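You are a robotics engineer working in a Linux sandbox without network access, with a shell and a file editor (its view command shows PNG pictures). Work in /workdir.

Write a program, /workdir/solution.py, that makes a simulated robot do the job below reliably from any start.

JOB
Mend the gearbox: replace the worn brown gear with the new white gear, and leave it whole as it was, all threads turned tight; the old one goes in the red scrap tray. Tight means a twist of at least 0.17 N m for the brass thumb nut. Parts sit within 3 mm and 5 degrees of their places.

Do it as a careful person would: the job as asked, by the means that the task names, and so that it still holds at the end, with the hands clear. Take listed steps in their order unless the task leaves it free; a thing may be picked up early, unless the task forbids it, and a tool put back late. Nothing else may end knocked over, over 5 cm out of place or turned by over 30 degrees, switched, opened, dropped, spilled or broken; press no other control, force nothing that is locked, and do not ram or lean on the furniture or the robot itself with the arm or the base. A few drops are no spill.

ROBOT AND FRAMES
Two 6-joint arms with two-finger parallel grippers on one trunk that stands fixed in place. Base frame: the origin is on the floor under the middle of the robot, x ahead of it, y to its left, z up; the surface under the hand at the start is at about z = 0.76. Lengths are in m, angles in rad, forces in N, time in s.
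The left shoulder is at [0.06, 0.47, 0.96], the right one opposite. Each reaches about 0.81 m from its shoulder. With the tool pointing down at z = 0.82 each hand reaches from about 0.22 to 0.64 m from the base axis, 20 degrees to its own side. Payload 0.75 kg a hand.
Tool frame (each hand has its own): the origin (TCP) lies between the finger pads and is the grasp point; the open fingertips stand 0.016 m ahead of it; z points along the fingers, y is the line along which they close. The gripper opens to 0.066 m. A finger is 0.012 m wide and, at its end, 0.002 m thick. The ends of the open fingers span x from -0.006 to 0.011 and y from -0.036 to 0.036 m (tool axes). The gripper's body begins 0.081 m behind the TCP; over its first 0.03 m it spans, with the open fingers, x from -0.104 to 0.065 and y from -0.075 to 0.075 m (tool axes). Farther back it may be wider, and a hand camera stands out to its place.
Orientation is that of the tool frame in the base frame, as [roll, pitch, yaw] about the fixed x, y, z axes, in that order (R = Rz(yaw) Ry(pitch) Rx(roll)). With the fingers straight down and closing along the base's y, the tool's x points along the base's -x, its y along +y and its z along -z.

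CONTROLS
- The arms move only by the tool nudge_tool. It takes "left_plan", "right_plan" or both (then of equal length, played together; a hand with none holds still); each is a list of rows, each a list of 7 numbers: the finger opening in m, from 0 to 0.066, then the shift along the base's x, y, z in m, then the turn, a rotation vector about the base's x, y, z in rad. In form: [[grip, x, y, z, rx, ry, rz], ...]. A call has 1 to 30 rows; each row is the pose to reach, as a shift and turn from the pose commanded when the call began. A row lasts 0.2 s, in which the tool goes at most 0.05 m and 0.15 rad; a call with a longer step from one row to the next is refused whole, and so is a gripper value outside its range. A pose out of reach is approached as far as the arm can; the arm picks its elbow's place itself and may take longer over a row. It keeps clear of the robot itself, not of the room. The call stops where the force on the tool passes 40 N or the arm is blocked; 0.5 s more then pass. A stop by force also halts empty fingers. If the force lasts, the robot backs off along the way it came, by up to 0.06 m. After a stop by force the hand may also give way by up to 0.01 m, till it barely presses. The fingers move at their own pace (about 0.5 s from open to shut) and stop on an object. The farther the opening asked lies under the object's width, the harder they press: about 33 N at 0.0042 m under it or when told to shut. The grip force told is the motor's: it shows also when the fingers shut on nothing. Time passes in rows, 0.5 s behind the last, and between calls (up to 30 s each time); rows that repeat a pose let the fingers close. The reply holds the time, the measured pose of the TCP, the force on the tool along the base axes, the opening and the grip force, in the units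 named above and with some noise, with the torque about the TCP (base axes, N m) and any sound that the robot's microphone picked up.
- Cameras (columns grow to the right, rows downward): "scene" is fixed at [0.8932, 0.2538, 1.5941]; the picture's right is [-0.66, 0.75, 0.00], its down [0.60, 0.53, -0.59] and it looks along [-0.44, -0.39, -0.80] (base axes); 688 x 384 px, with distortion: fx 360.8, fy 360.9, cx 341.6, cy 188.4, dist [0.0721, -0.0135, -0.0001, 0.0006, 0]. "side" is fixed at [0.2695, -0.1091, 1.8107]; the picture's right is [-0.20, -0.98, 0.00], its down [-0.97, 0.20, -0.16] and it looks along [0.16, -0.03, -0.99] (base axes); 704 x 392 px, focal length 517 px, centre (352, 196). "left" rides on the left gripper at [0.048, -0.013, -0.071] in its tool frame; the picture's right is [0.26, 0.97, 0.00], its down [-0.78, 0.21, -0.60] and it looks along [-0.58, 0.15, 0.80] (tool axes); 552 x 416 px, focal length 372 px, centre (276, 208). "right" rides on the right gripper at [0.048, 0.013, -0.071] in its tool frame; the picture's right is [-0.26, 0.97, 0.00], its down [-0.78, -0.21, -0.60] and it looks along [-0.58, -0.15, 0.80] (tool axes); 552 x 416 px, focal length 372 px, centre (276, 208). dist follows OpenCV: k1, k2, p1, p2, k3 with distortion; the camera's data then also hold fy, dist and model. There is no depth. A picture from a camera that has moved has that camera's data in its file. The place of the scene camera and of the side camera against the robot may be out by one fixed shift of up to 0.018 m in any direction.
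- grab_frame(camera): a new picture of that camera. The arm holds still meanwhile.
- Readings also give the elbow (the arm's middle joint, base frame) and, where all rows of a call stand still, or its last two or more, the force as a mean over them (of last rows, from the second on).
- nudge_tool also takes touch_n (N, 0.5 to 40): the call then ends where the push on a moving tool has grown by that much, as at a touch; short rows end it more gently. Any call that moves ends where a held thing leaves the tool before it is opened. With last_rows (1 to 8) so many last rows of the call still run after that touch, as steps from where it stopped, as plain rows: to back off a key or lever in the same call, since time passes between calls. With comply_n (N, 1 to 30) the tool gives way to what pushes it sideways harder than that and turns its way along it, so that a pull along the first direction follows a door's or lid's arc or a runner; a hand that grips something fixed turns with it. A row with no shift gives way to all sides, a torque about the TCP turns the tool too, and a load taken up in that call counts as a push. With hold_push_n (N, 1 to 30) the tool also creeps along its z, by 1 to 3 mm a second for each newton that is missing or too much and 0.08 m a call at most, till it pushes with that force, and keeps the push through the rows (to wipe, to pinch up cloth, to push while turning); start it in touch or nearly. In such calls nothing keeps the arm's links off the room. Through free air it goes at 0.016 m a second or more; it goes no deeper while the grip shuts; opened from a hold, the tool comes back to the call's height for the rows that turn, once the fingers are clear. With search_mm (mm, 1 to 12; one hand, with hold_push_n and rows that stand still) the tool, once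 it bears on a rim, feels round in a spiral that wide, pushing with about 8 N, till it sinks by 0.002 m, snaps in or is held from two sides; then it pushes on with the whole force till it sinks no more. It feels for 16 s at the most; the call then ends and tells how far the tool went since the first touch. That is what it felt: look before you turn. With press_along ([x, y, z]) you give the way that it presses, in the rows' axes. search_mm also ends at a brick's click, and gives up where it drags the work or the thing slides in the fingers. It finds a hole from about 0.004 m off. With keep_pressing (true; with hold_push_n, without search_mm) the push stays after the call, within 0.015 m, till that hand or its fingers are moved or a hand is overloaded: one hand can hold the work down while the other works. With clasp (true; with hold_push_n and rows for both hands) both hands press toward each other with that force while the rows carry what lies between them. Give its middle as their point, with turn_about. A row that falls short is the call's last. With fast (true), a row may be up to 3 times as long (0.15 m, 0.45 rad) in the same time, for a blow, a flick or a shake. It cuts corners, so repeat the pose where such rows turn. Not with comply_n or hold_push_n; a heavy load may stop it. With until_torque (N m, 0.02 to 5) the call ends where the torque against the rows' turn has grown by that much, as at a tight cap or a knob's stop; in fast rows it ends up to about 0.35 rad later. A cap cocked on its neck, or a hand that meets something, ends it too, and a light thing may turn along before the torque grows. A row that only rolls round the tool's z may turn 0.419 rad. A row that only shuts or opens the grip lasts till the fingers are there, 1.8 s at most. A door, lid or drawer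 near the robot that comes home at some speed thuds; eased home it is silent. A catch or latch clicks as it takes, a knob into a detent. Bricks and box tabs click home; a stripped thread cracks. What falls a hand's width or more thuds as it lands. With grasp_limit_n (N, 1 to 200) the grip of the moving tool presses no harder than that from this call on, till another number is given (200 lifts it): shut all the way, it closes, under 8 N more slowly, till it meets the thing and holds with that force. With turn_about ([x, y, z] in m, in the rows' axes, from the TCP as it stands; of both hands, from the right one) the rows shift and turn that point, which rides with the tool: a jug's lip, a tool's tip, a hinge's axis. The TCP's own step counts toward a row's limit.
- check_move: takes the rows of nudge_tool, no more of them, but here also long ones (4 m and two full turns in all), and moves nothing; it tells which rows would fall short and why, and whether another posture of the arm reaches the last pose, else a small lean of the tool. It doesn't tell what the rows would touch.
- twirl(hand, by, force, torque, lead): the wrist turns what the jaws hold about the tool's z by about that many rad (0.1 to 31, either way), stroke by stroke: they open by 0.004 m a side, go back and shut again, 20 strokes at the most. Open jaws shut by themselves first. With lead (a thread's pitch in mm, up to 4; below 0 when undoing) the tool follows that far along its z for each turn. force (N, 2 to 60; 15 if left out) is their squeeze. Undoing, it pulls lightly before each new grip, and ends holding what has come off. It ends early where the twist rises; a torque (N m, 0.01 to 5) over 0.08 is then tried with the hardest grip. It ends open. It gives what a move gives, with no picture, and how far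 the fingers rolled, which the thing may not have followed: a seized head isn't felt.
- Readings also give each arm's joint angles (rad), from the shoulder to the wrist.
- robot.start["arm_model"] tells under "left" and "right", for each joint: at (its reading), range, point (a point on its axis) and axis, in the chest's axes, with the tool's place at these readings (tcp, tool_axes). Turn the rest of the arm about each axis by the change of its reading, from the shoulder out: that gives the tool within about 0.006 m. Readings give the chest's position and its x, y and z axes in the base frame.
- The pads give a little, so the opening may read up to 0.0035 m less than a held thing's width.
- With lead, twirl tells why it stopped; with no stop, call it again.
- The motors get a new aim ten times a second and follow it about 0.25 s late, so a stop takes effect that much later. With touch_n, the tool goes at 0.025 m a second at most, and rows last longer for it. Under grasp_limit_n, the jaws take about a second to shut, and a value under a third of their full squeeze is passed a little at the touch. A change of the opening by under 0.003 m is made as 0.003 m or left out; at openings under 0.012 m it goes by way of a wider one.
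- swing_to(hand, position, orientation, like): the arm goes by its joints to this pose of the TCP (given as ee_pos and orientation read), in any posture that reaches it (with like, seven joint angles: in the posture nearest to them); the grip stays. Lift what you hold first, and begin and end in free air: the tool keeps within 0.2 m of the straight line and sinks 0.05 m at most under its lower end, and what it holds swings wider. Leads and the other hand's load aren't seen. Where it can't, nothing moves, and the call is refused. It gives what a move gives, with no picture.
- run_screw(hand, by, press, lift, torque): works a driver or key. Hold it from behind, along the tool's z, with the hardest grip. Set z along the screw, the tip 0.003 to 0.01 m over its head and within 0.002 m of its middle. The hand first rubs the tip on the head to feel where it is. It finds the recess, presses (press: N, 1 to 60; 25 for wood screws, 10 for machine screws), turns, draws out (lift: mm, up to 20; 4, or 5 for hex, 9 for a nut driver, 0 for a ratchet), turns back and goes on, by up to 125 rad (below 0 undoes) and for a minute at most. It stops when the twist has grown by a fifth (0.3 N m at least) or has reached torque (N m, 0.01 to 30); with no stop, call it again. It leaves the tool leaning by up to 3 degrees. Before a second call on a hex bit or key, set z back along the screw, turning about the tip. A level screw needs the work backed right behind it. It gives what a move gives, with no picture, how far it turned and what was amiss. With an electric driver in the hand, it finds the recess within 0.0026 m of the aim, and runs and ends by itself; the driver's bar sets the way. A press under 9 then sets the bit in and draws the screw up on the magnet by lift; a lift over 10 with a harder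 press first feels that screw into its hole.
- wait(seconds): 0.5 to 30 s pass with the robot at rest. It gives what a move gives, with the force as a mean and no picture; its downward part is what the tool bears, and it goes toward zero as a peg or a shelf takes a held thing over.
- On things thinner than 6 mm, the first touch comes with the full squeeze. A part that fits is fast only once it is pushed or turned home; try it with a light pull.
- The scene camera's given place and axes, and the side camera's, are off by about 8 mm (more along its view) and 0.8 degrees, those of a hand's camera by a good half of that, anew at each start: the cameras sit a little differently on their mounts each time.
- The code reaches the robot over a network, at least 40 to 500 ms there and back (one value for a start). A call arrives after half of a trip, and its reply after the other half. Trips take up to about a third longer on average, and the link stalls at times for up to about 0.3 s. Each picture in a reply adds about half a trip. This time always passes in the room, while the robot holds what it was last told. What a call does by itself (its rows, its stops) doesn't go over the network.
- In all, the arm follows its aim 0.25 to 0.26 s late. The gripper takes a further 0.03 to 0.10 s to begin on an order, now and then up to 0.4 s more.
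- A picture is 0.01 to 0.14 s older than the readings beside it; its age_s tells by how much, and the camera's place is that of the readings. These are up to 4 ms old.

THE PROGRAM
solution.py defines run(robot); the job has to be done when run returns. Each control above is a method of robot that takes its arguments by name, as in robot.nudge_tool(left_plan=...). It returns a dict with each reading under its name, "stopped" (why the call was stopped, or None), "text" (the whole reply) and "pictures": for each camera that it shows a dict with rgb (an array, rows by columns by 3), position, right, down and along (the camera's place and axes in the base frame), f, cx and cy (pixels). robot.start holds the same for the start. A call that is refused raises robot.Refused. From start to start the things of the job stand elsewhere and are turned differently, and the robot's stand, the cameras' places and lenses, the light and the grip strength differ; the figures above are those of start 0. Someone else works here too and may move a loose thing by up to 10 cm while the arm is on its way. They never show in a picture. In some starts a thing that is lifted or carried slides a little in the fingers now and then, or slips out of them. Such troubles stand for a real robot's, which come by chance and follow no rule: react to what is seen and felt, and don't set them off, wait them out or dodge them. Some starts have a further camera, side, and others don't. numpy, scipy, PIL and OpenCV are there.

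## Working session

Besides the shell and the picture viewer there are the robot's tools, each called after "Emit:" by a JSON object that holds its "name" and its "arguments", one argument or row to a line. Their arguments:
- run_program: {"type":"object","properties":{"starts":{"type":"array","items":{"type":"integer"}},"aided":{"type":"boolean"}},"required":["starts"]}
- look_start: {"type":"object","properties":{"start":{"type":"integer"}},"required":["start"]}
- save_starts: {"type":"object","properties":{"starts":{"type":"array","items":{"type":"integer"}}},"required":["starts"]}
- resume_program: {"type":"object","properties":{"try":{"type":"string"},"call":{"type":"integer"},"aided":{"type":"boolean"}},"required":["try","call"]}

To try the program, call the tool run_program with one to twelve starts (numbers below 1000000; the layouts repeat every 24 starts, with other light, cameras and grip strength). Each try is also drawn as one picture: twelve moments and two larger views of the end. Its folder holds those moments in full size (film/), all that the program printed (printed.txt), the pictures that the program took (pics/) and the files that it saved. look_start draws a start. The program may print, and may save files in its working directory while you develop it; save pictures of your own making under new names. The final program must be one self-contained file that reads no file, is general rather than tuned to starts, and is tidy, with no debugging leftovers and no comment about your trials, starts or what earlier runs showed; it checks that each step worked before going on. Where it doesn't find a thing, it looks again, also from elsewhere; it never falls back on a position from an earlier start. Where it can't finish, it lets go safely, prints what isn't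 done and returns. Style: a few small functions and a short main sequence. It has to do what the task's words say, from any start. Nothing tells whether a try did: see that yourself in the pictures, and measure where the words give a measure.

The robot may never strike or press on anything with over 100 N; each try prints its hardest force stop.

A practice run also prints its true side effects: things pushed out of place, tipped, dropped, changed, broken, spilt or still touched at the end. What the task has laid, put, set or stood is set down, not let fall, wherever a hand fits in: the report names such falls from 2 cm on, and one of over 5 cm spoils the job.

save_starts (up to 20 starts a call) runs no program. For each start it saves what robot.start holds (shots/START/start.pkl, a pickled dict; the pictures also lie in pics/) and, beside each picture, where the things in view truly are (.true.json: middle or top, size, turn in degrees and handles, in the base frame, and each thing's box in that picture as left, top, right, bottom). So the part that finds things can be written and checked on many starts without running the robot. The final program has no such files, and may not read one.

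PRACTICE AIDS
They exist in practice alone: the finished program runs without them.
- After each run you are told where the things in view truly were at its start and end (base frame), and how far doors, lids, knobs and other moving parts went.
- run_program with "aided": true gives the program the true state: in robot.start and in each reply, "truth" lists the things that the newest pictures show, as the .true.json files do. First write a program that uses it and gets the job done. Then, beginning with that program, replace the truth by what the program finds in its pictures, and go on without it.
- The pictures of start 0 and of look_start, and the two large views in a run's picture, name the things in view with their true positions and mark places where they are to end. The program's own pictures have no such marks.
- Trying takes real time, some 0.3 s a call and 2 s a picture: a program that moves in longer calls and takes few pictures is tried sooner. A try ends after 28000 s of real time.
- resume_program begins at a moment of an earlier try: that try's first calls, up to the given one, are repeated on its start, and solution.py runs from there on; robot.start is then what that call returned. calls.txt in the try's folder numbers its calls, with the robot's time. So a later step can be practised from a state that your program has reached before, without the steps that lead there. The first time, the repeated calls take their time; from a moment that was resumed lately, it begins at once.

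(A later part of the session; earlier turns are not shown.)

```bash
cd /workdir; cat > /tmp/summ.py <<'E'
import pickle, json, glob, os, numpy as np
for s in range(40):
    d=pickle.load(open(f'shots/{s}/start.pkl','rb'))
    th={}
    for f in glob.glob(f'shots/{s}/pics/*.true.json'):
        for t in json.load(open(f))['things']:
            if 'centre' in t: th[(t['name'],tuple(t['centre']))]=t
    print('==',s, list(d['pictures'].keys()), d['left_ee_pos'], d['right_ee_pos'], d['chest position'], d['pictures']['scene']['position'], d['pictures']['scene']['rgb'].shape)
    if s<24:
      for k,t in sorted(th.items()):
        print('   ',t['name'],t['centre'],t.get('size'),t.get('yaw'),t.get('tilt'),t.get('foot_top_z'))
E
python3 /tmp/summ.py
```

```text
== 0 ['scene', 'right', 'left', 'side'] [0.3469, 0.0661, 1.0368] [0.403, -0.3543, 1.06] [-0.0, 0.0001, 0.96] [0.8932 0.2538 1.5941] (384, 688, 3)
    brass thumb nut [0.507, -0.077, 0.855] [0.025, 0.025, 0.019] -80.0 0 [0.846, 0.865]
    brass thumb nut [0.523, -0.168, 0.855] [0.025, 0.025, 0.019] -80.0 0 [0.846, 0.865]
    gearbox cover [0.515, -0.123, 0.831] [0.115, 0.056, 0.03] -80.0 0 [0.816, 0.846]
    motor on its service plate [0.541, -0.184, 0.818] [0.28, 0.12, 0.116] -80.0 0 [0.76, 0.876]
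    new white gear [0.459, 0.012, 0.777] [0.035, 0.035, 0.021] -117.0 26 [0.757, 0.797]
    pull knob [0.516, -0.13, 0.877] [0.022, 0.022, 0.026] -80.0 0 [0.864, 0.89]
    red scrap tray [0.367, -0.267, 0.774] [0.11, 0.11, 0.028] -76.0 0 [0.76, 0.788]
    service board [0.463, 0.136, 0.768] [0.22, 0.25, 0.017] -73.0 0 [0.76, 0.777]
    upper loop-side guard clip [0.833, -0.223, 1.06] None None None None
== 1 ['scene', 'right', 'left', 'side'] [0.3553, 0.2202, 1.0391] [0.3279, -0.1308, 1.0385] [-0.0, 0.0001, 0.9599] [ 0.0088 -0.2274  1.641 ] (384, 688, 3)
    brass thumb nut [0.457, 0.135, 0.855] [0.025, 0.025, 0.019] -79.0 0 [0.846, 0.865]
    brass thumb nut [0.475, 0.045, 0.855] [0.025, 0.025, 0.019] -79.0 0 [0.846, 0.865]
    gearbox cover [0.466, 0.09, 0.831] [0.115, 0.056, 0.03] -79.0 0 [0.816, 0.846]
    leaflet [0.723, 0.323, 0.893] [0.42, 0.193, 0.265] -85.0 0 [0.76, 1.025]
    motor on its service plate [0.493, 0.029, 0.818] [0.28, 0.12, 0.116] -79.0 0 [0.76, 0.876]
    new white gear [0.473, 0.279, 0.779] [0.035, 0.035, 0.021] 102.0 0 [0.769, 0.79]
    pull knob [0.467, 0.082, 0.877] [0.022, 0.022, 0.026] -79.0 0 [0.864, 0.89]
    red scrap tray [0.323, -0.037, 0.774] [0.11, 0.11, 0.028] -82.0 0 [0.76, 0.788]
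    service board [0.412, 0.361, 0.768] [0.22, 0.25, 0.017] -71.0 0 [0.76, 0.777]
== 2 ['scene', 'right', 'left', 'side'] [0.2888, 0.0132, 1.0362] [0.3867, -0.4532, 1.1367] [-0.0001, 0.0, 0.96] [-0.2652 -0.6242  1.9275] (384, 688, 3)
    brass thumb nut [0.477, -0.192, 0.855] [0.025, 0.025, 0.019] -102.0 0 [0.846, 0.865]
    brass thumb nut [0.496, -0.102, 0.855] [0.025, 0.025, 0.019] -102.0 0 [0.846, 0.865]
    gearbox cover [0.487, -0.147, 0.831] [0.115, 0.056, 0.03] -102.0 0 [0.816, 0.846]
    motor on its service plate [0.488, -0.214, 0.818] [0.28, 0.12, 0.116] -102.0 0 [0.76, 0.876]
    new white gear [0.37, 0.162, 0.779] [0.035, 0.035, 0.021] 35.0 0 [0.769, 0.79]
    pull knob [0.485, -0.155, 0.877] [0.022, 0.022, 0.026] -102.0 0 [0.864, 0.89]
    red scrap tray [0.323, -0.223, 0.774] [0.11, 0.11, 0.028] -98.0 0 [0.76, 0.788]
    service board [0.408, 0.227, 0.768] [0.22, 0.25, 0.017] -84.0 0 [0.76, 0.777]
== 3 ['scene', 'right', 'left', 'side'] [0.3364, 0.1067, 1.0375] [0.3571, -0.2165, 1.0389] [0.0, 0.0001, 0.9599] [0.3038 0.7576 1.5505] (384, 688, 3)
    brass thumb nut [0.474, -0.013, 0.855] [0.025, 0.025, 0.019] -85.0 0 [0.846, 0.865]
    brass thumb nut [0.483, -0.105, 0.855] [0.025, 0.025, 0.019] -85.0 0 [0.846, 0.865]
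    gearbox cover [0.479, -0.059, 0.831] [0.115, 0.056, 0.03] -85.0 0 [0.816, 0.846]
    leaflet [0.727, 0.242, 0.893] [0.42, 0.193, 0.265] -101.0 0 [0.76, 1.025]
    motor on its service plate [0.499, -0.122, 0.818] [0.28, 0.12, 0.116] -85.0 0 [0.76, 0.876]
    new white gear [0.412, 0.195, 0.779] [0.035, 0.035, 0.021] 16.0 0 [0.769, 0.79]
    pull knob [0.479, -0.067, 0.877] [0.022, 0.022, 0.026] -85.0 0 [0.864, 0.89]
    red motor lead [0.755, -0.197, 0.832] None None None None
    red scrap tray [0.32, -0.096, 0.774] [0.11, 0.11, 0.028] -86.0 0 [0.76, 0.788]
    service board [0.449, 0.286, 0.768] [0.22, 0.25, 0.017] -90.0 0 [0.76, 0.777]
== 4 ['scene', 'right', 'left', 'side'] [0.2737, 0.2256, 1.1543] [0.2872, -0.0238, 1.0666] [0.0001, -0.0002, 0.96] [0.1887 0.6168 1.6337] (384, 688, 3)
    brass thumb nut [0.457, 0.199, 0.855] [0.025, 0.025, 0.019] -87.0 0 [0.846, 0.865]
    brass thumb nut [0.463, 0.107, 0.855] [0.025, 0.025, 0.019] -87.0 0 [0.846, 0.865]
    gearbox cover [0.46, 0.153, 0.831] [0.115, 0.056, 0.03] -87.0 0 [0.816, 0.846]
    motor on its service plate [0.479, 0.089, 0.818] [0.28, 0.12, 0.116] -87.0 0 [0.76, 0.876]
    new white gear [0.299, 0.371, 0.779] [0.035, 0.035, 0.021] -127.0 0 [0.769, 0.79]
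    pull knob [0.46, 0.145, 0.877] [0.022, 0.022, 0.026] -87.0 0 [0.864, 0.89]
    red scrap tray [0.326, 0.011, 0.774] [0.11, 0.11, 0.028] -87.0 0 [0.76, 0.788]
== 5 ['scene', 'right', 'left', 'side'] [0.2876, 0.0267, 1.0364] [0.2989, -0.1898, 1.109] [-0.0001, 0.0001, 0.96] [-0.0657  0.7296  1.8676] (384, 688, 3)
    brass thumb nut [0.476, -0.114, 0.855] [0.025, 0.025, 0.019] -100.0 0 [0.846, 0.865]
    brass thumb nut [0.492, -0.024, 0.855] [0.025, 0.025, 0.019] -100.0 0 [0.846, 0.865]
    gearbox cover [0.484, -0.069, 0.831] [0.115, 0.056, 0.03] -100.0 0 [0.816, 0.846]
    motor on its service plate [0.487, -0.136, 0.818] [0.28, 0.12, 0.116] -100.0 0 [0.76, 0.876]
    new white gear [0.397, 0.061, 0.776] [0.035, 0.035, 0.021] 118.0 20 [0.758, 0.794]
    pull knob [0.482, -0.077, 0.877] [0.022, 0.022, 0.026] -100.0 0 [0.864, 0.89]
    red scrap tray [0.309, -0.219, 0.774] [0.11, 0.11, 0.028] -84.0 0 [0.76, 0.788]
    service board [0.422, 0.18, 0.768] [0.22, 0.25, 0.017] -99.0 0 [0.76, 0.777]
== 6 ['scene', 'right', 'left', 'side'] [0.3339, 0.1179, 1.0383] [0.3068, -0.1767, 1.107] [0.0, 0.0001, 0.96] [-0.0338 -0.9036  1.6275] (384, 688, 3)
    brass thumb nut [0.451, 0.016, 0.855] [0.025, 0.025, 0.019] -81.0 0 [0.846, 0.865]
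    brass thumb nut [0.466, -0.074, 0.855] [0.025, 0.025, 0.019] -81.0 0 [0.846, 0.865]
    gearbox cover [0.459, -0.029, 0.831] [0.115, 0.056, 0.03] -81.0 0 [0.816, 0.846]
    leaflet [0.722, 0.124, 0.893] [0.42, 0.193, 0.265] -91.0 0 [0.76, 1.025]
    motor on its service plate [0.484, -0.091, 0.818] [0.28, 0.12, 0.116] -81.0 0 [0.76, 0.876]
    new white gear [0.442, 0.189, 0.779] [0.035, 0.035, 0.021] -130.0 0 [0.769, 0.79]
    pull knob [0.46, -0.037, 0.877] [0.022, 0.022, 0.026] -81.0 0 [0.864, 0.89]
    red scrap tray [0.313, -0.139, 0.774] [0.11, 0.11, 0.028] -92.0 0 [0.76, 0.788]
    service board [0.427, 0.257, 0.768] [0.22, 0.25, 0.017] -105.0 0 [0.76, 0.777]
== 7 ['scene', 'right', 'left', 'side'] [0.2862, 0.2096, 1.1426] [0.3462, -0.0662, 1.0365] [0.0001, -0.0002, 0.9599] [-0.1614  1.1459  1.6005] (384, 688, 3)
    brass thumb nut [0.489, 0.1, 0.855] [0.025, 0.025, 0.019] -93.0 0 [0.846, 0.865]
    brass thumb nut [0.494, 0.191, 0.855] [0.025, 0.025, 0.019] -93.0 0 [0.846, 0.865]
    gearbox cover [0.491, 0.145, 0.831] [0.115, 0.056, 0.03] -93.0 0 [0.816, 0.846]
    motor on its service plate [0.503, 0.08, 0.818] [0.28, 0.12, 0.116] -93.0 0 [0.76, 0.876]
    new white gear [0.388, 0.429, 0.779] [0.035, 0.035, 0.021] 147.0 0 [0.769, 0.79]
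    pull knob [0.491, 0.137, 0.877] [0.022, 0.022, 0.026] -93.0 0 [0.864, 0.89]
    red scrap tray [0.308, 0.101, 0.774] [0.11, 0.11, 0.028] -85.0 0 [0.76, 0.788]
== 8 ['scene', 'right', 'left', 'side'] [0.3959, 0.4688, 1.0955] [0.3793, -0.3636, 1.1026] [0.0, -0.0, 0.9601] [0.0803 0.5511 1.67  ] (384, 688, 3)
    brass thumb nut [0.484, -0.095, 0.855] [0.025, 0.025, 0.019] -85.0 0 [0.846, 0.865]
    brass thumb nut [0.492, -0.187, 0.855] [0.025, 0.025, 0.019] -85.0 0 [0.846, 0.865]
    gearbox cover [0.488, -0.141, 0.831] [0.115, 0.056, 0.03] -85.0 0 [0.816, 0.846]
    motor on its service plate [0.509, -0.205, 0.818] [0.28, 0.12, 0.116] -85.0 0 [0.76, 0.876]
    new black capacitor [0.603, 0.619, 0.769] [0.045, 0.02, 0.018] -20.0 0 [0.76, 0.778]
    new white capacitor [0.531, 0.587, 0.769] [0.045, 0.02, 0.018] -70.0 0 [0.76, 0.778]
    new white gear [0.419, 0.053, 0.779] [0.035, 0.035, 0.021] -40.0 0 [0.769, 0.79]
    pull knob [0.489, -0.149, 0.877] [0.022, 0.022, 0.026] -85.0 0 [0.864, 0.89]
    quick-connect test block [0.58, 0.35, 0.781] [0.08, 0.12, 0.042] -90.0 0 [0.76, 0.801]
    red scrap tray [0.333, -0.294, 0.774] [0.11, 0.11, 0.028] -79.0 0 [0.76, 0.788]
    test block lid [0.573, 0.35, 0.79] None None None None
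== 9 ['scene', 'right', 'left', 'side'] [0.2869, 0.0353, 1.037] [0.3138, -0.2776, 1.155] [-0.0, 0.0001, 0.9599] [-0.1014 -0.3912  1.607 ] (384, 688, 3)
    brass thumb nut [0.465, -0.018, 0.855] [0.025, 0.025, 0.019] -85.0 0 [0.846, 0.865]
    brass thumb nut [0.473, -0.11, 0.855] [0.025, 0.025, 0.019] -85.0 0 [0.846, 0.865]
    gearbox cover [0.469, -0.064, 0.831] [0.115, 0.056, 0.03] -85.0 0 [0.816, 0.846]
    motor on its service plate [0.49, -0.127, 0.818] [0.28, 0.12, 0.116] -85.0 0 [0.76, 0.876]
    new white gear [0.306, 0.103, 0.779] [0.035, 0.035, 0.021] 65.0 0 [0.769, 0.79]
    pull knob [0.47, -0.072, 0.877] [0.022, 0.022, 0.026] -85.0 0 [0.864, 0.89]
    red scrap tray [0.306, -0.233, 0.774] [0.11, 0.11, 0.028] -85.0 0 [0.76, 0.788]
    service board [0.412, 0.176, 0.768] [0.22, 0.25, 0.017] -84.0 0 [0.76, 0.777]
== 10 ['scene', 'right', 'left', 'side'] [0.2893, 0.0014, 1.0367] [0.3296, -0.3197, 1.1364] [-0.0, -0.0001, 0.9599] [ 0.2736 -0.6754  1.5198] (384, 688, 3)
    brass thumb nut [0.46, -0.091, 0.855] [0.025, 0.025, 0.019] -85.0 0 [0.846, 0.865]
    brass thumb nut [0.468, -0.183, 0.855] [0.025, 0.025, 0.019] -85.0 0 [0.846, 0.865]
    gearbox cover [0.464, -0.137, 0.831] [0.115, 0.056, 0.03] -85.0 0 [0.816, 0.846]
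    motor on its service plate [0.485, -0.2, 0.818] [0.28, 0.12, 0.116] -85.0 0 [0.76, 0.876]
    new white gear [0.367, 0.104, 0.779] [0.035, 0.035, 0.021] -77.0 0 [0.769, 0.79]
    pull knob [0.465, -0.145, 0.877] [0.022, 0.022, 0.026] -85.0 0 [0.864, 0.89]
    red scrap tray [0.329, -0.236, 0.774] [0.11, 0.11, 0.028] -85.0 0 [0.76, 0.788]
    service board [0.401, 0.101, 0.768] [0.22, 0.25, 0.017] -75.0 0 [0.76, 0.777]
== 11 ['scene', 'right', 'left', 'side'] [0.3429, 0.0854, 1.0375] [0.3124, -0.2791, 1.1536] [0.0001, -0.0001, 0.9599] [0.1988 0.664  1.4297] (384, 688, 3)
    brass thumb nut [0.474, -0.038, 0.855] [0.025, 0.025, 0.019] -87.0 0 [0.846, 0.865]
    brass thumb nut [0.478, -0.13, 0.855] [0.025, 0.025, 0.019] -87.0 0 [0.846, 0.865]
    gearbox cover [0.476, -0.084, 0.831] [0.115, 0.056, 0.03] -87.0 0 [0.816, 0.846]
    leaflet [0.743, 0.081, 0.893] [0.42, 0.193, 0.265] -94.0 0 [0.76, 1.025]
    motor on its service plate [0.494, -0.148, 0.818] [0.28, 0.12, 0.116] -87.0 0 [0.76, 0.876]
    new white gear [0.321, 0.156, 0.779] [0.035, 0.035, 0.021] 26.0 0 [0.769, 0.79]
    pull knob [0.476, -0.092, 0.877] [0.022, 0.022, 0.026] -87.0 0 [0.864, 0.89]
    red scrap tray [0.338, -0.197, 0.774] [0.11, 0.11, 0.028] -83.0 0 [0.76, 0.788]
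    service board [0.423, 0.175, 0.768] [0.22, 0.25, 0.017] -73.0 0 [0.76, 0.777]
== 12 ['scene', 'right', 'left', 'side'] [0.2887, 0.013, 1.037] [0.3502, -0.4557, 1.0921] [0.0001, 0.0001, 0.9599] [0.2624 0.5786 1.4377] (384, 688, 3)
    brass thumb nut [0.454, -0.115, 0.855] [0.025, 0.025, 0.019] -89.0 0 [0.846, 0.865]
    brass thumb nut [0.455, -0.207, 0.855] [0.025, 0.025, 0.019] -89.0 0 [0.846, 0.865]
    gearbox cover [0.455, -0.161, 0.831] [0.115, 0.056, 0.03] -89.0 0 [0.816, 0.846]
    motor on its service plate [0.47, -0.226, 0.818] [0.28, 0.12, 0.116] -89.0 0 [0.76, 0.876]
    new white gear [0.406, 0.092, 0.779] [0.035, 0.035, 0.021] 161.0 0 [0.769, 0.79]
    pull knob [0.455, -0.169, 0.877] [0.022, 0.022, 0.026] -89.0 0 [0.864, 0.89]
    red scrap tray [0.332, -0.271, 0.774] [0.11, 0.11, 0.028] -93.0 0 [0.76, 0.788]
    service board [0.44, 0.104, 0.768] [0.22, 0.25, 0.017] -91.0 0 [0.76, 0.777]
== 13 ['scene', 'right', 'left', 'side'] [0.2847, 0.0503, 1.0638] [0.2901, -0.2031, 1.1143] [-0.0, -0.0001, 0.96] [0.1406 0.689  1.435 ] (384, 688, 3)
    brass thumb nut [0.485, -0.118, 0.855] [0.025, 0.025, 0.019] -91.0 0 [0.846, 0.865]
    brass thumb nut [0.486, -0.026, 0.855] [0.025, 0.025, 0.019] -91.0 0 [0.846, 0.865]
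    gearbox cover [0.485, -0.072, 0.831] [0.115, 0.056, 0.03] -91.0 0 [0.816, 0.846]
    motor on its service plate [0.499, -0.137, 0.818] [0.28, 0.12, 0.116] -91.0 0 [0.76, 0.876]
    new white gear [0.36, 0.166, 0.779] [0.035, 0.035, 0.021] -78.0 0 [0.769, 0.79]
    pull knob [0.485, -0.08, 0.877] [0.022, 0.022, 0.026] -91.0 0 [0.864, 0.89]
    red scrap tray [0.329, -0.214, 0.774] [0.11, 0.11, 0.028] -103.0 0 [0.76, 0.788]
    service board [0.391, 0.225, 0.768] [0.22, 0.25, 0.017] -92.0 0 [0.76, 0.777]
== 14 ['scene', 'right', 'left', 'side'] [0.2871, 0.0275, 1.0365] [0.3414, -0.3905, 1.1068] [-0.0, 0.0, 0.96] [0.2731 0.5072 1.5869] (384, 688, 3)
    brass thumb nut [0.5, -0.202, 0.855] [0.025, 0.025, 0.019] -90.0 0 [0.846, 0.865]
    brass thumb nut [0.5, -0.11, 0.855] [0.025, 0.025, 0.019] -90.0 0 [0.846, 0.865]
    gearbox cover [0.5, -0.156, 0.831] [0.115, 0.056, 0.03] -90.0 0 [0.816, 0.846]
    motor on its service plate [0.515, -0.221, 0.818] [0.28, 0.12, 0.116] -90.0 0 [0.76, 0.876]
    new white gear [0.422, 0.098, 0.779] [0.035, 0.035, 0.021] -149.0 0 [0.769, 0.79]
    pull knob [0.5, -0.164, 0.877] [0.022, 0.022, 0.026] -90.0 0 [0.864, 0.89]
    red scrap tray [0.354, -0.227, 0.774] [0.11, 0.11, 0.028] -95.0 0 [0.76, 0.788]
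    service board [0.428, 0.174, 0.768] [0.22, 0.25, 0.017] -97.0 0 [0.76, 0.777]
== 15 ['scene', 'right', 'left', 'side'] [0.2863, 0.0427, 1.0771] [0.351, -0.2741, 1.0784] [0.0, 0.0001, 0.96] [ 0.0664 -1.0552  1.5686] (384, 688, 3)
    brass thumb nut [0.529, -0.188, 0.855] [0.025, 0.025, 0.019] -100.0 0 [0.846, 0.865]
    brass thumb nut [0.546, -0.097, 0.855] [0.025, 0.025, 0.019] -100.0 0 [0.846, 0.865]
    gearbox cover [0.538, -0.143, 0.831] [0.115, 0.056, 0.03] -100.0 0 [0.816, 0.846]
    motor on its service plate [0.541, -0.209, 0.818] [0.28, 0.12, 0.116] -100.0 0 [0.76, 0.876]
    new white gear [0.339, 0.099, 0.779] [0.035, 0.035, 0.021] -57.0 0 [0.769, 0.79]
    pull knob [0.536, -0.15, 0.877] [0.022, 0.022, 0.026] -100.0 0 [0.864, 0.89]
    red scrap tray [0.382, -0.256, 0.774] [0.11, 0.11, 0.028] -94.0 0 [0.76, 0.788]
    service board [0.451, 0.174, 0.768] [0.22, 0.25, 0.017] -84.0 0 [0.76, 0.777]
== 16 ['scene', 'right', 'left', 'side'] [0.2876, 0.0297, 1.0628] [0.2694, -0.2302, 1.1392] [0.0001, -0.0001, 0.9599] [0.7135 0.3331 1.6858] (384, 688, 3)
    brass thumb nut [0.488, -0.058, 0.855] [0.025, 0.025, 0.019] -88.0 0 [0.846, 0.865]
    brass thumb nut [0.492, -0.15, 0.855] [0.025, 0.025, 0.019] -88.0 0 [0.846, 0.865]
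    gearbox cover [0.49, -0.104, 0.831] [0.115, 0.056, 0.03] -88.0 0 [0.816, 0.846]
    motor on its service plate [0.508, -0.168, 0.818] [0.28, 0.12, 0.116] -88.0 0 [0.76, 0.876]
    new white gear [0.446, 0.109, 0.779] [0.035, 0.035, 0.021] 137.0 0 [0.769, 0.79]
    pull knob [0.49, -0.112, 0.877] [0.022, 0.022, 0.026] -88.0 0 [0.864, 0.89]
    red scrap tray [0.31, -0.186, 0.774] [0.11, 0.11, 0.028] -87.0 0 [0.76, 0.788]
    service board [0.4, 0.192, 0.768] [0.22, 0.25, 0.017] -74.0 0 [0.76, 0.777]
== 17 ['scene', 'right', 'left', 'side'] [0.2881, 0.0218, 1.0367] [0.3016, -0.3466, 1.1491] [-0.0001, 0.0, 0.9598] [0.1759 0.8245 1.7461] (384, 688, 3)
    brass thumb nut [0.478, -0.184, 0.855] [0.025, 0.025, 0.019] -97.0 0 [0.846, 0.865]
    brass thumb nut [0.49, -0.093, 0.855] [0.025, 0.025, 0.019] -97.0 0 [0.846, 0.865]
    gearbox cover [0.484, -0.139, 0.831] [0.115, 0.056, 0.03] -97.0 0 [0.816, 0.846]
    motor on its service plate [0.491, -0.205, 0.818] [0.28, 0.12, 0.116] -97.0 0 [0.76, 0.876]
    new white gear [0.3, 0.041, 0.779] [0.035, 0.035, 0.021] -168.0 0 [0.769, 0.79]
    pull knob [0.483, -0.147, 0.877] [0.022, 0.022, 0.026] -97.0 0 [0.864, 0.89]
    red scrap tray [0.31, -0.302, 0.774] [0.11, 0.11, 0.028] -98.0 0 [0.76, 0.788]
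    service board [0.406, 0.097, 0.768] [0.22, 0.25, 0.017] -76.0 0 [0.76, 0.777]
== 18 ['scene', 'right', 'left', 'side'] [0.282, 0.0638, 1.0679] [0.2739, -0.2249, 1.136] [-0.0001, 0.0001, 0.9599] [ 0.1549 -0.6642  1.441 ] (384, 688, 3)
    brass thumb nut [0.513, -0.043, 0.855] [0.025, 0.025, 0.019] -88.0 0 [0.846, 0.865]
    brass thumb nut [0.517, -0.135, 0.855] [0.025, 0.025, 0.019] -88.0 0 [0.846, 0.865]
    gearbox cover [0.515, -0.089, 0.831] [0.115, 0.056, 0.03] -88.0 0 [0.816, 0.846]
    motor on its service plate [0.532, -0.154, 0.818] [0.28, 0.12, 0.116] -88.0 0 [0.76, 0.876]
    new white gear [0.408, 0.127, 0.779] [0.035, 0.035, 0.021] 137.0 0 [0.769, 0.79]
    pull knob [0.515, -0.097, 0.877] [0.022, 0.022, 0.026] -88.0 0 [0.864, 0.89]
    red scrap tray [0.371, -0.191, 0.774] [0.11, 0.11, 0.028] -83.0 0 [0.76, 0.788]
    service board [0.473, 0.222, 0.768] [0.22, 0.25, 0.017] -98.0 0 [0.76, 0.777]
== 19 ['scene', 'right', 'left', 'side'] [0.2818, 0.2156, 1.1483] [0.2801, -0.0686, 1.0812] [-0.0001, -0.0, 0.96] [-0.0202  1.0254  1.7611] (384, 688, 3)
    brass thumb nut [0.493, 0.115, 0.855] [0.025, 0.025, 0.019] -90.0 0 [0.846, 0.865]
    brass thumb nut [0.493, 0.207, 0.855] [0.025, 0.025, 0.019] -90.0 0 [0.846, 0.865]
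    gearbox cover [0.493, 0.161, 0.831] [0.115, 0.056, 0.03] -90.0 0 [0.816, 0.846]
    motor on its service plate [0.508, 0.096, 0.818] [0.28, 0.12, 0.116] -90.0 0 [0.76, 0.876]
    new white gear [0.369, 0.363, 0.779] [0.035, 0.035, 0.021] 91.0 0 [0.769, 0.79]
    pull knob [0.493, 0.153, 0.877] [0.022, 0.022, 0.026] -90.0 0 [0.864, 0.89]
    red scrap tray [0.337, -0.004, 0.774] [0.11, 0.11, 0.028] -96.0 0 [0.76, 0.788]
== 20 ['scene', 'right', 'left', 'side'] [0.341, 0.0933, 1.0373] [0.3542, -0.2893, 1.0813] [-0.0, -0.0001, 0.9602] [-0.0568 -0.4978  1.5176] (384, 688, 3)
    brass thumb nut [0.47, -0.111, 0.855] [0.025, 0.025, 0.019] -98.0 0 [0.846, 0.865]
    brass thumb nut [0.483, -0.02, 0.855] [0.025, 0.025, 0.019] -98.0 0 [0.846, 0.865]
    gearbox cover [0.477, -0.065, 0.831] [0.115, 0.056, 0.03] -98.0 0 [0.816, 0.846]
    leaflet [0.709, 0.145, 0.893] [0.42, 0.193, 0.265] -83.0 0 [0.76, 1.025]
    motor on its service plate [0.483, -0.132, 0.818] [0.28, 0.12, 0.116] -98.0 0 [0.76, 0.876]
    new white gear [0.48, 0.12, 0.779] [0.035, 0.035, 0.021] 40.0 0 [0.769, 0.79]
    pull knob [0.476, -0.073, 0.877] [0.022, 0.022, 0.026] -98.0 0 [0.864, 0.89]
    red scrap tray [0.318, -0.195, 0.774] [0.11, 0.11, 0.028] -82.0 0 [0.76, 0.788]
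    service board [0.444, 0.22, 0.768] [0.22, 0.25, 0.017] -93.0 0 [0.76, 0.777]
    upper loop-side guard clip [0.783, -0.173, 1.06] None None None None
== 21 ['scene', 'right', 'left', 'side'] [0.2796, 0.0755, 1.0731] [0.3502, -0.227, 1.0391] [-0.0002, 0.0003, 0.96] [0.2005 0.6886 1.5816] (384, 688, 3)
    brass thumb nut [0.464, -0.011, 0.855] [0.025, 0.025, 0.019] -84.0 0 [0.846, 0.865]
    brass thumb nut [0.474, -0.102, 0.855] [0.025, 0.025, 0.019] -84.0 0 [0.846, 0.865]
    gearbox cover [0.469, -0.056, 0.831] [0.115, 0.056, 0.03] -84.0 0 [0.816, 0.846]
    motor on its service plate [0.49, -0.12, 0.818] [0.28, 0.12, 0.116] -84.0 0 [0.76, 0.876]
    new white gear [0.35, 0.236, 0.779] [0.035, 0.035, 0.021] 67.0 0 [0.769, 0.79]
    pull knob [0.47, -0.064, 0.877] [0.022, 0.022, 0.026] -84.0 0 [0.864, 0.89]
    red scrap tray [0.321, -0.131, 0.774] [0.11, 0.11, 0.028] -92.0 0 [0.76, 0.788]
    service board [0.413, 0.231, 0.768] [0.22, 0.25, 0.017] -101.0 0 [0.76, 0.777]
== 22 ['scene', 'right', 'left', 'side'] [0.3624, 0.2085, 1.0385] [0.2769, -0.0823, 1.0905] [-0.0002, 0.0002, 0.9598] [0.1074 1.1636 1.6627] (384, 688, 3)
    brass thumb nut [0.45, 0.126, 0.855] [0.025, 0.025, 0.019] -83.0 0 [0.846, 0.865]
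    brass thumb nut [0.461, 0.034, 0.855] [0.025, 0.025, 0.019] -83.0 0 [0.846, 0.865]
    gearbox cover [0.455, 0.08, 0.831] [0.115, 0.056, 0.03] -83.0 0 [0.816, 0.846]
    leaflet [0.711, 0.333, 0.893] [0.42, 0.193, 0.265] -93.0 0 [0.76, 1.025]
    motor on its service plate [0.478, 0.017, 0.818] [0.28, 0.12, 0.116] -83.0 0 [0.76, 0.876]
    new white gear [0.29, 0.351, 0.779] [0.035, 0.035, 0.021] 110.0 0 [0.769, 0.79]
    pull knob [0.456, 0.072, 0.877] [0.022, 0.022, 0.026] -83.0 0 [0.864, 0.89]
    red scrap tray [0.305, 0.009, 0.774] [0.11, 0.11, 0.028] -86.0 0 [0.76, 0.788]
    service board [0.4, 0.428, 0.768] [0.22, 0.25, 0.017] -81.0 0 [0.76, 0.777]
== 23 ['scene', 'right', 'left', 'side'] [0.2867, 0.0371, 1.0373] [0.3613, -0.257, 1.0745] [0.0, 0.0, 0.9599] [0.2718 0.5754 1.6668] (384, 688, 3)
    brass thumb nut [0.472, -0.11, 0.855] [0.025, 0.025, 0.019] -98.0 0 [0.846, 0.865]
    brass thumb nut [0.485, -0.019, 0.855] [0.025, 0.025, 0.019] -98.0 0 [0.846, 0.865]
    gearbox cover [0.479, -0.065, 0.831] [0.115, 0.056, 0.03] -98.0 0 [0.816, 0.846]
    motor on its service plate [0.484, -0.131, 0.818] [0.28, 0.12, 0.116] -98.0 0 [0.76, 0.876]
    new white gear [0.295, 0.192, 0.776] [0.035, 0.035, 0.021] -70.0 21 [0.758, 0.793]
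    pull knob [0.477, -0.073, 0.877] [0.022, 0.022, 0.026] -98.0 0 [0.864, 0.89]
    red scrap tray [0.319, -0.143, 0.774] [0.11, 0.11, 0.028] -89.0 0 [0.76, 0.788]
    service board [0.431, 0.201, 0.768] [0.22, 0.25, 0.017] -86.0 0 [0.76, 0.777]
    upper loop-side guard clip [0.783, -0.123, 1.06] None None None None
== 24 ['scene', 'right', 'left', 'side'] [0.2869, 0.0362, 1.0369] [0.3372, -0.247, 1.0639] [-0.0, -0.0001, 0.9601] [ 0.2446 -0.676   1.5184] (384, 688, 3)
== 25 ['scene', 'right', 'left', 'side'] [0.368, 0.1975, 1.0385] [0.345, -0.0727, 1.037] [-0.0, -0.0, 0.96] [0.1805 0.9492 1.8668] (384, 688, 3)
== 26 ['scene', 'right', 'left', 'side'] [0.2887, -0.0025, 1.0359] [0.3814, -0.3948, 1.0719] [0.0001, -0.0001, 0.9598] [0.1284 0.9634 1.5761] (384, 688, 3)
== 27 ['scene', 'right', 'left', 'side'] [0.3402, 0.094, 1.0374] [0.3435, -0.2381, 1.0871] [-0.0001, 0.0001, 0.9598] [-0.255  -0.5129  1.8905] (384, 688, 3)
== 28 ['scene', 'right', 'left', 'side'] [0.3675, 0.2476, 1.0391] [0.2848, -0.0442, 1.0372] [0.0001, 0.0001, 0.9599] [0.0941 1.1125 1.6059] (384, 688, 3)
== 29 ['scene', 'right', 'left', 'side'] [0.3453, 0.0746, 1.0364] [0.3219, -0.2678, 1.1173] [-0.0002, -0.0001, 0.96] [0.2411 0.7555 1.4127] (384, 688, 3)
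== 30 ['scene', 'right', 'left', 'side'] [0.278, 0.0826, 1.0891] [0.3661, -0.2007, 1.0386] [-0.0, 0.0, 0.96] [-0.1115  0.6994  1.8381] (384, 688, 3)
== 31 ['scene', 'right', 'left', 'side'] [0.3522, 0.2259, 1.0655] [0.2869, -0.0264, 1.0361] [0.0002, -0.0, 0.9599] [0.1562 1.2692 1.5908] (384, 688, 3)
== 32 ['scene', 'right', 'left', 'side'] [0.2889, 0.0109, 1.0369] [0.3131, -0.2789, 1.1393] [0.0, 0.0001, 0.9599] [0.1325 0.4557 1.5632] (384, 688, 3)
== 33 ['scene', 'right', 'left', 'side'] [0.2877, 0.0208, 1.0366] [0.3257, -0.2631, 1.1165] [0.0001, -0.0001, 0.96] [0.1394 0.6611 1.514 ] (384, 688, 3)
== 34 ['scene', 'right', 'left', 'side'] [0.288, 0.0269, 1.0368] [0.3646, -0.4247, 1.0741] [-0.0, -0.0001, 0.96] [0.8366 0.2262 1.611 ] (384, 688, 3)
== 35 ['scene', 'right', 'left', 'side'] [0.2871, 0.0313, 1.0369] [0.3464, -0.2347, 1.0857] [0.0002, -0.0001, 0.9599] [0.126  0.7206 1.8745] (384, 688, 3)
== 36 ['scene', 'right', 'left', 'side'] [0.2889, -0.0075, 1.0364] [0.349, -0.343, 1.0955] [-0.0002, 0.0001, 0.9601] [0.6745 0.3827 1.5835] (384, 688, 3)
== 37 ['scene', 'right', 'left', 'side'] [0.287, 0.0322, 1.0366] [0.3136, -0.2776, 1.0998] [-0.0, -0.0001, 0.96] [0.0543 0.6831 1.3932] (384, 688, 3)
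== 38 ['scene', 'right', 'left', 'side'] [0.394, 0.4713, 1.0339] [0.2688, -0.2312, 1.1639] [-0.0001, -0.0, 0.9599] [0.2967 0.6409 1.6369] (384, 688, 3)
== 39 ['scene', 'right', 'left', 'side'] [0.289, 0.0033, 1.0364] [0.3731, -0.3646, 1.122] [0.0001, -0.0, 0.9601] [0.1796 0.5424 1.5369] (384, 688, 3)
```

```bash
cd /workdir; mkdir -p v; cat > /tmp/mont.py <<'E'
import pickle, numpy as np, cv2, sys
def mont(cam, ss, out, cols=3):
    ims=[]
    for s in ss:
        d=pickle.load(open(f'shots/{s}/start.pkl','rb'))
        im=d['pictures'][cam]['rgb'][:,:,::-1].copy()
        cv2.putText(im,str(s),(5,25),0,0.9,(0,255,255),2)
        ims.append(im)
    while len(ims)%cols: ims.append(np.zeros_like(ims[0]))
    cv2.imwrite(out,np.vstack([np.hstack(ims[i:i+cols]) for i in range(0,len(ims),cols)]))
mont('side',range(0,12),'v/side_a.png')
mont('side',range(12,24),'v/side_b.png')
mont('scene',range(0,12),'v/scene_a.png')
mont('scene',range(12,24),'v/scene_b.png')
mont('left',range(0,12),'v/left_a.png',4)
E
python3 /tmp/mont.py
```

```text
(no output)
```

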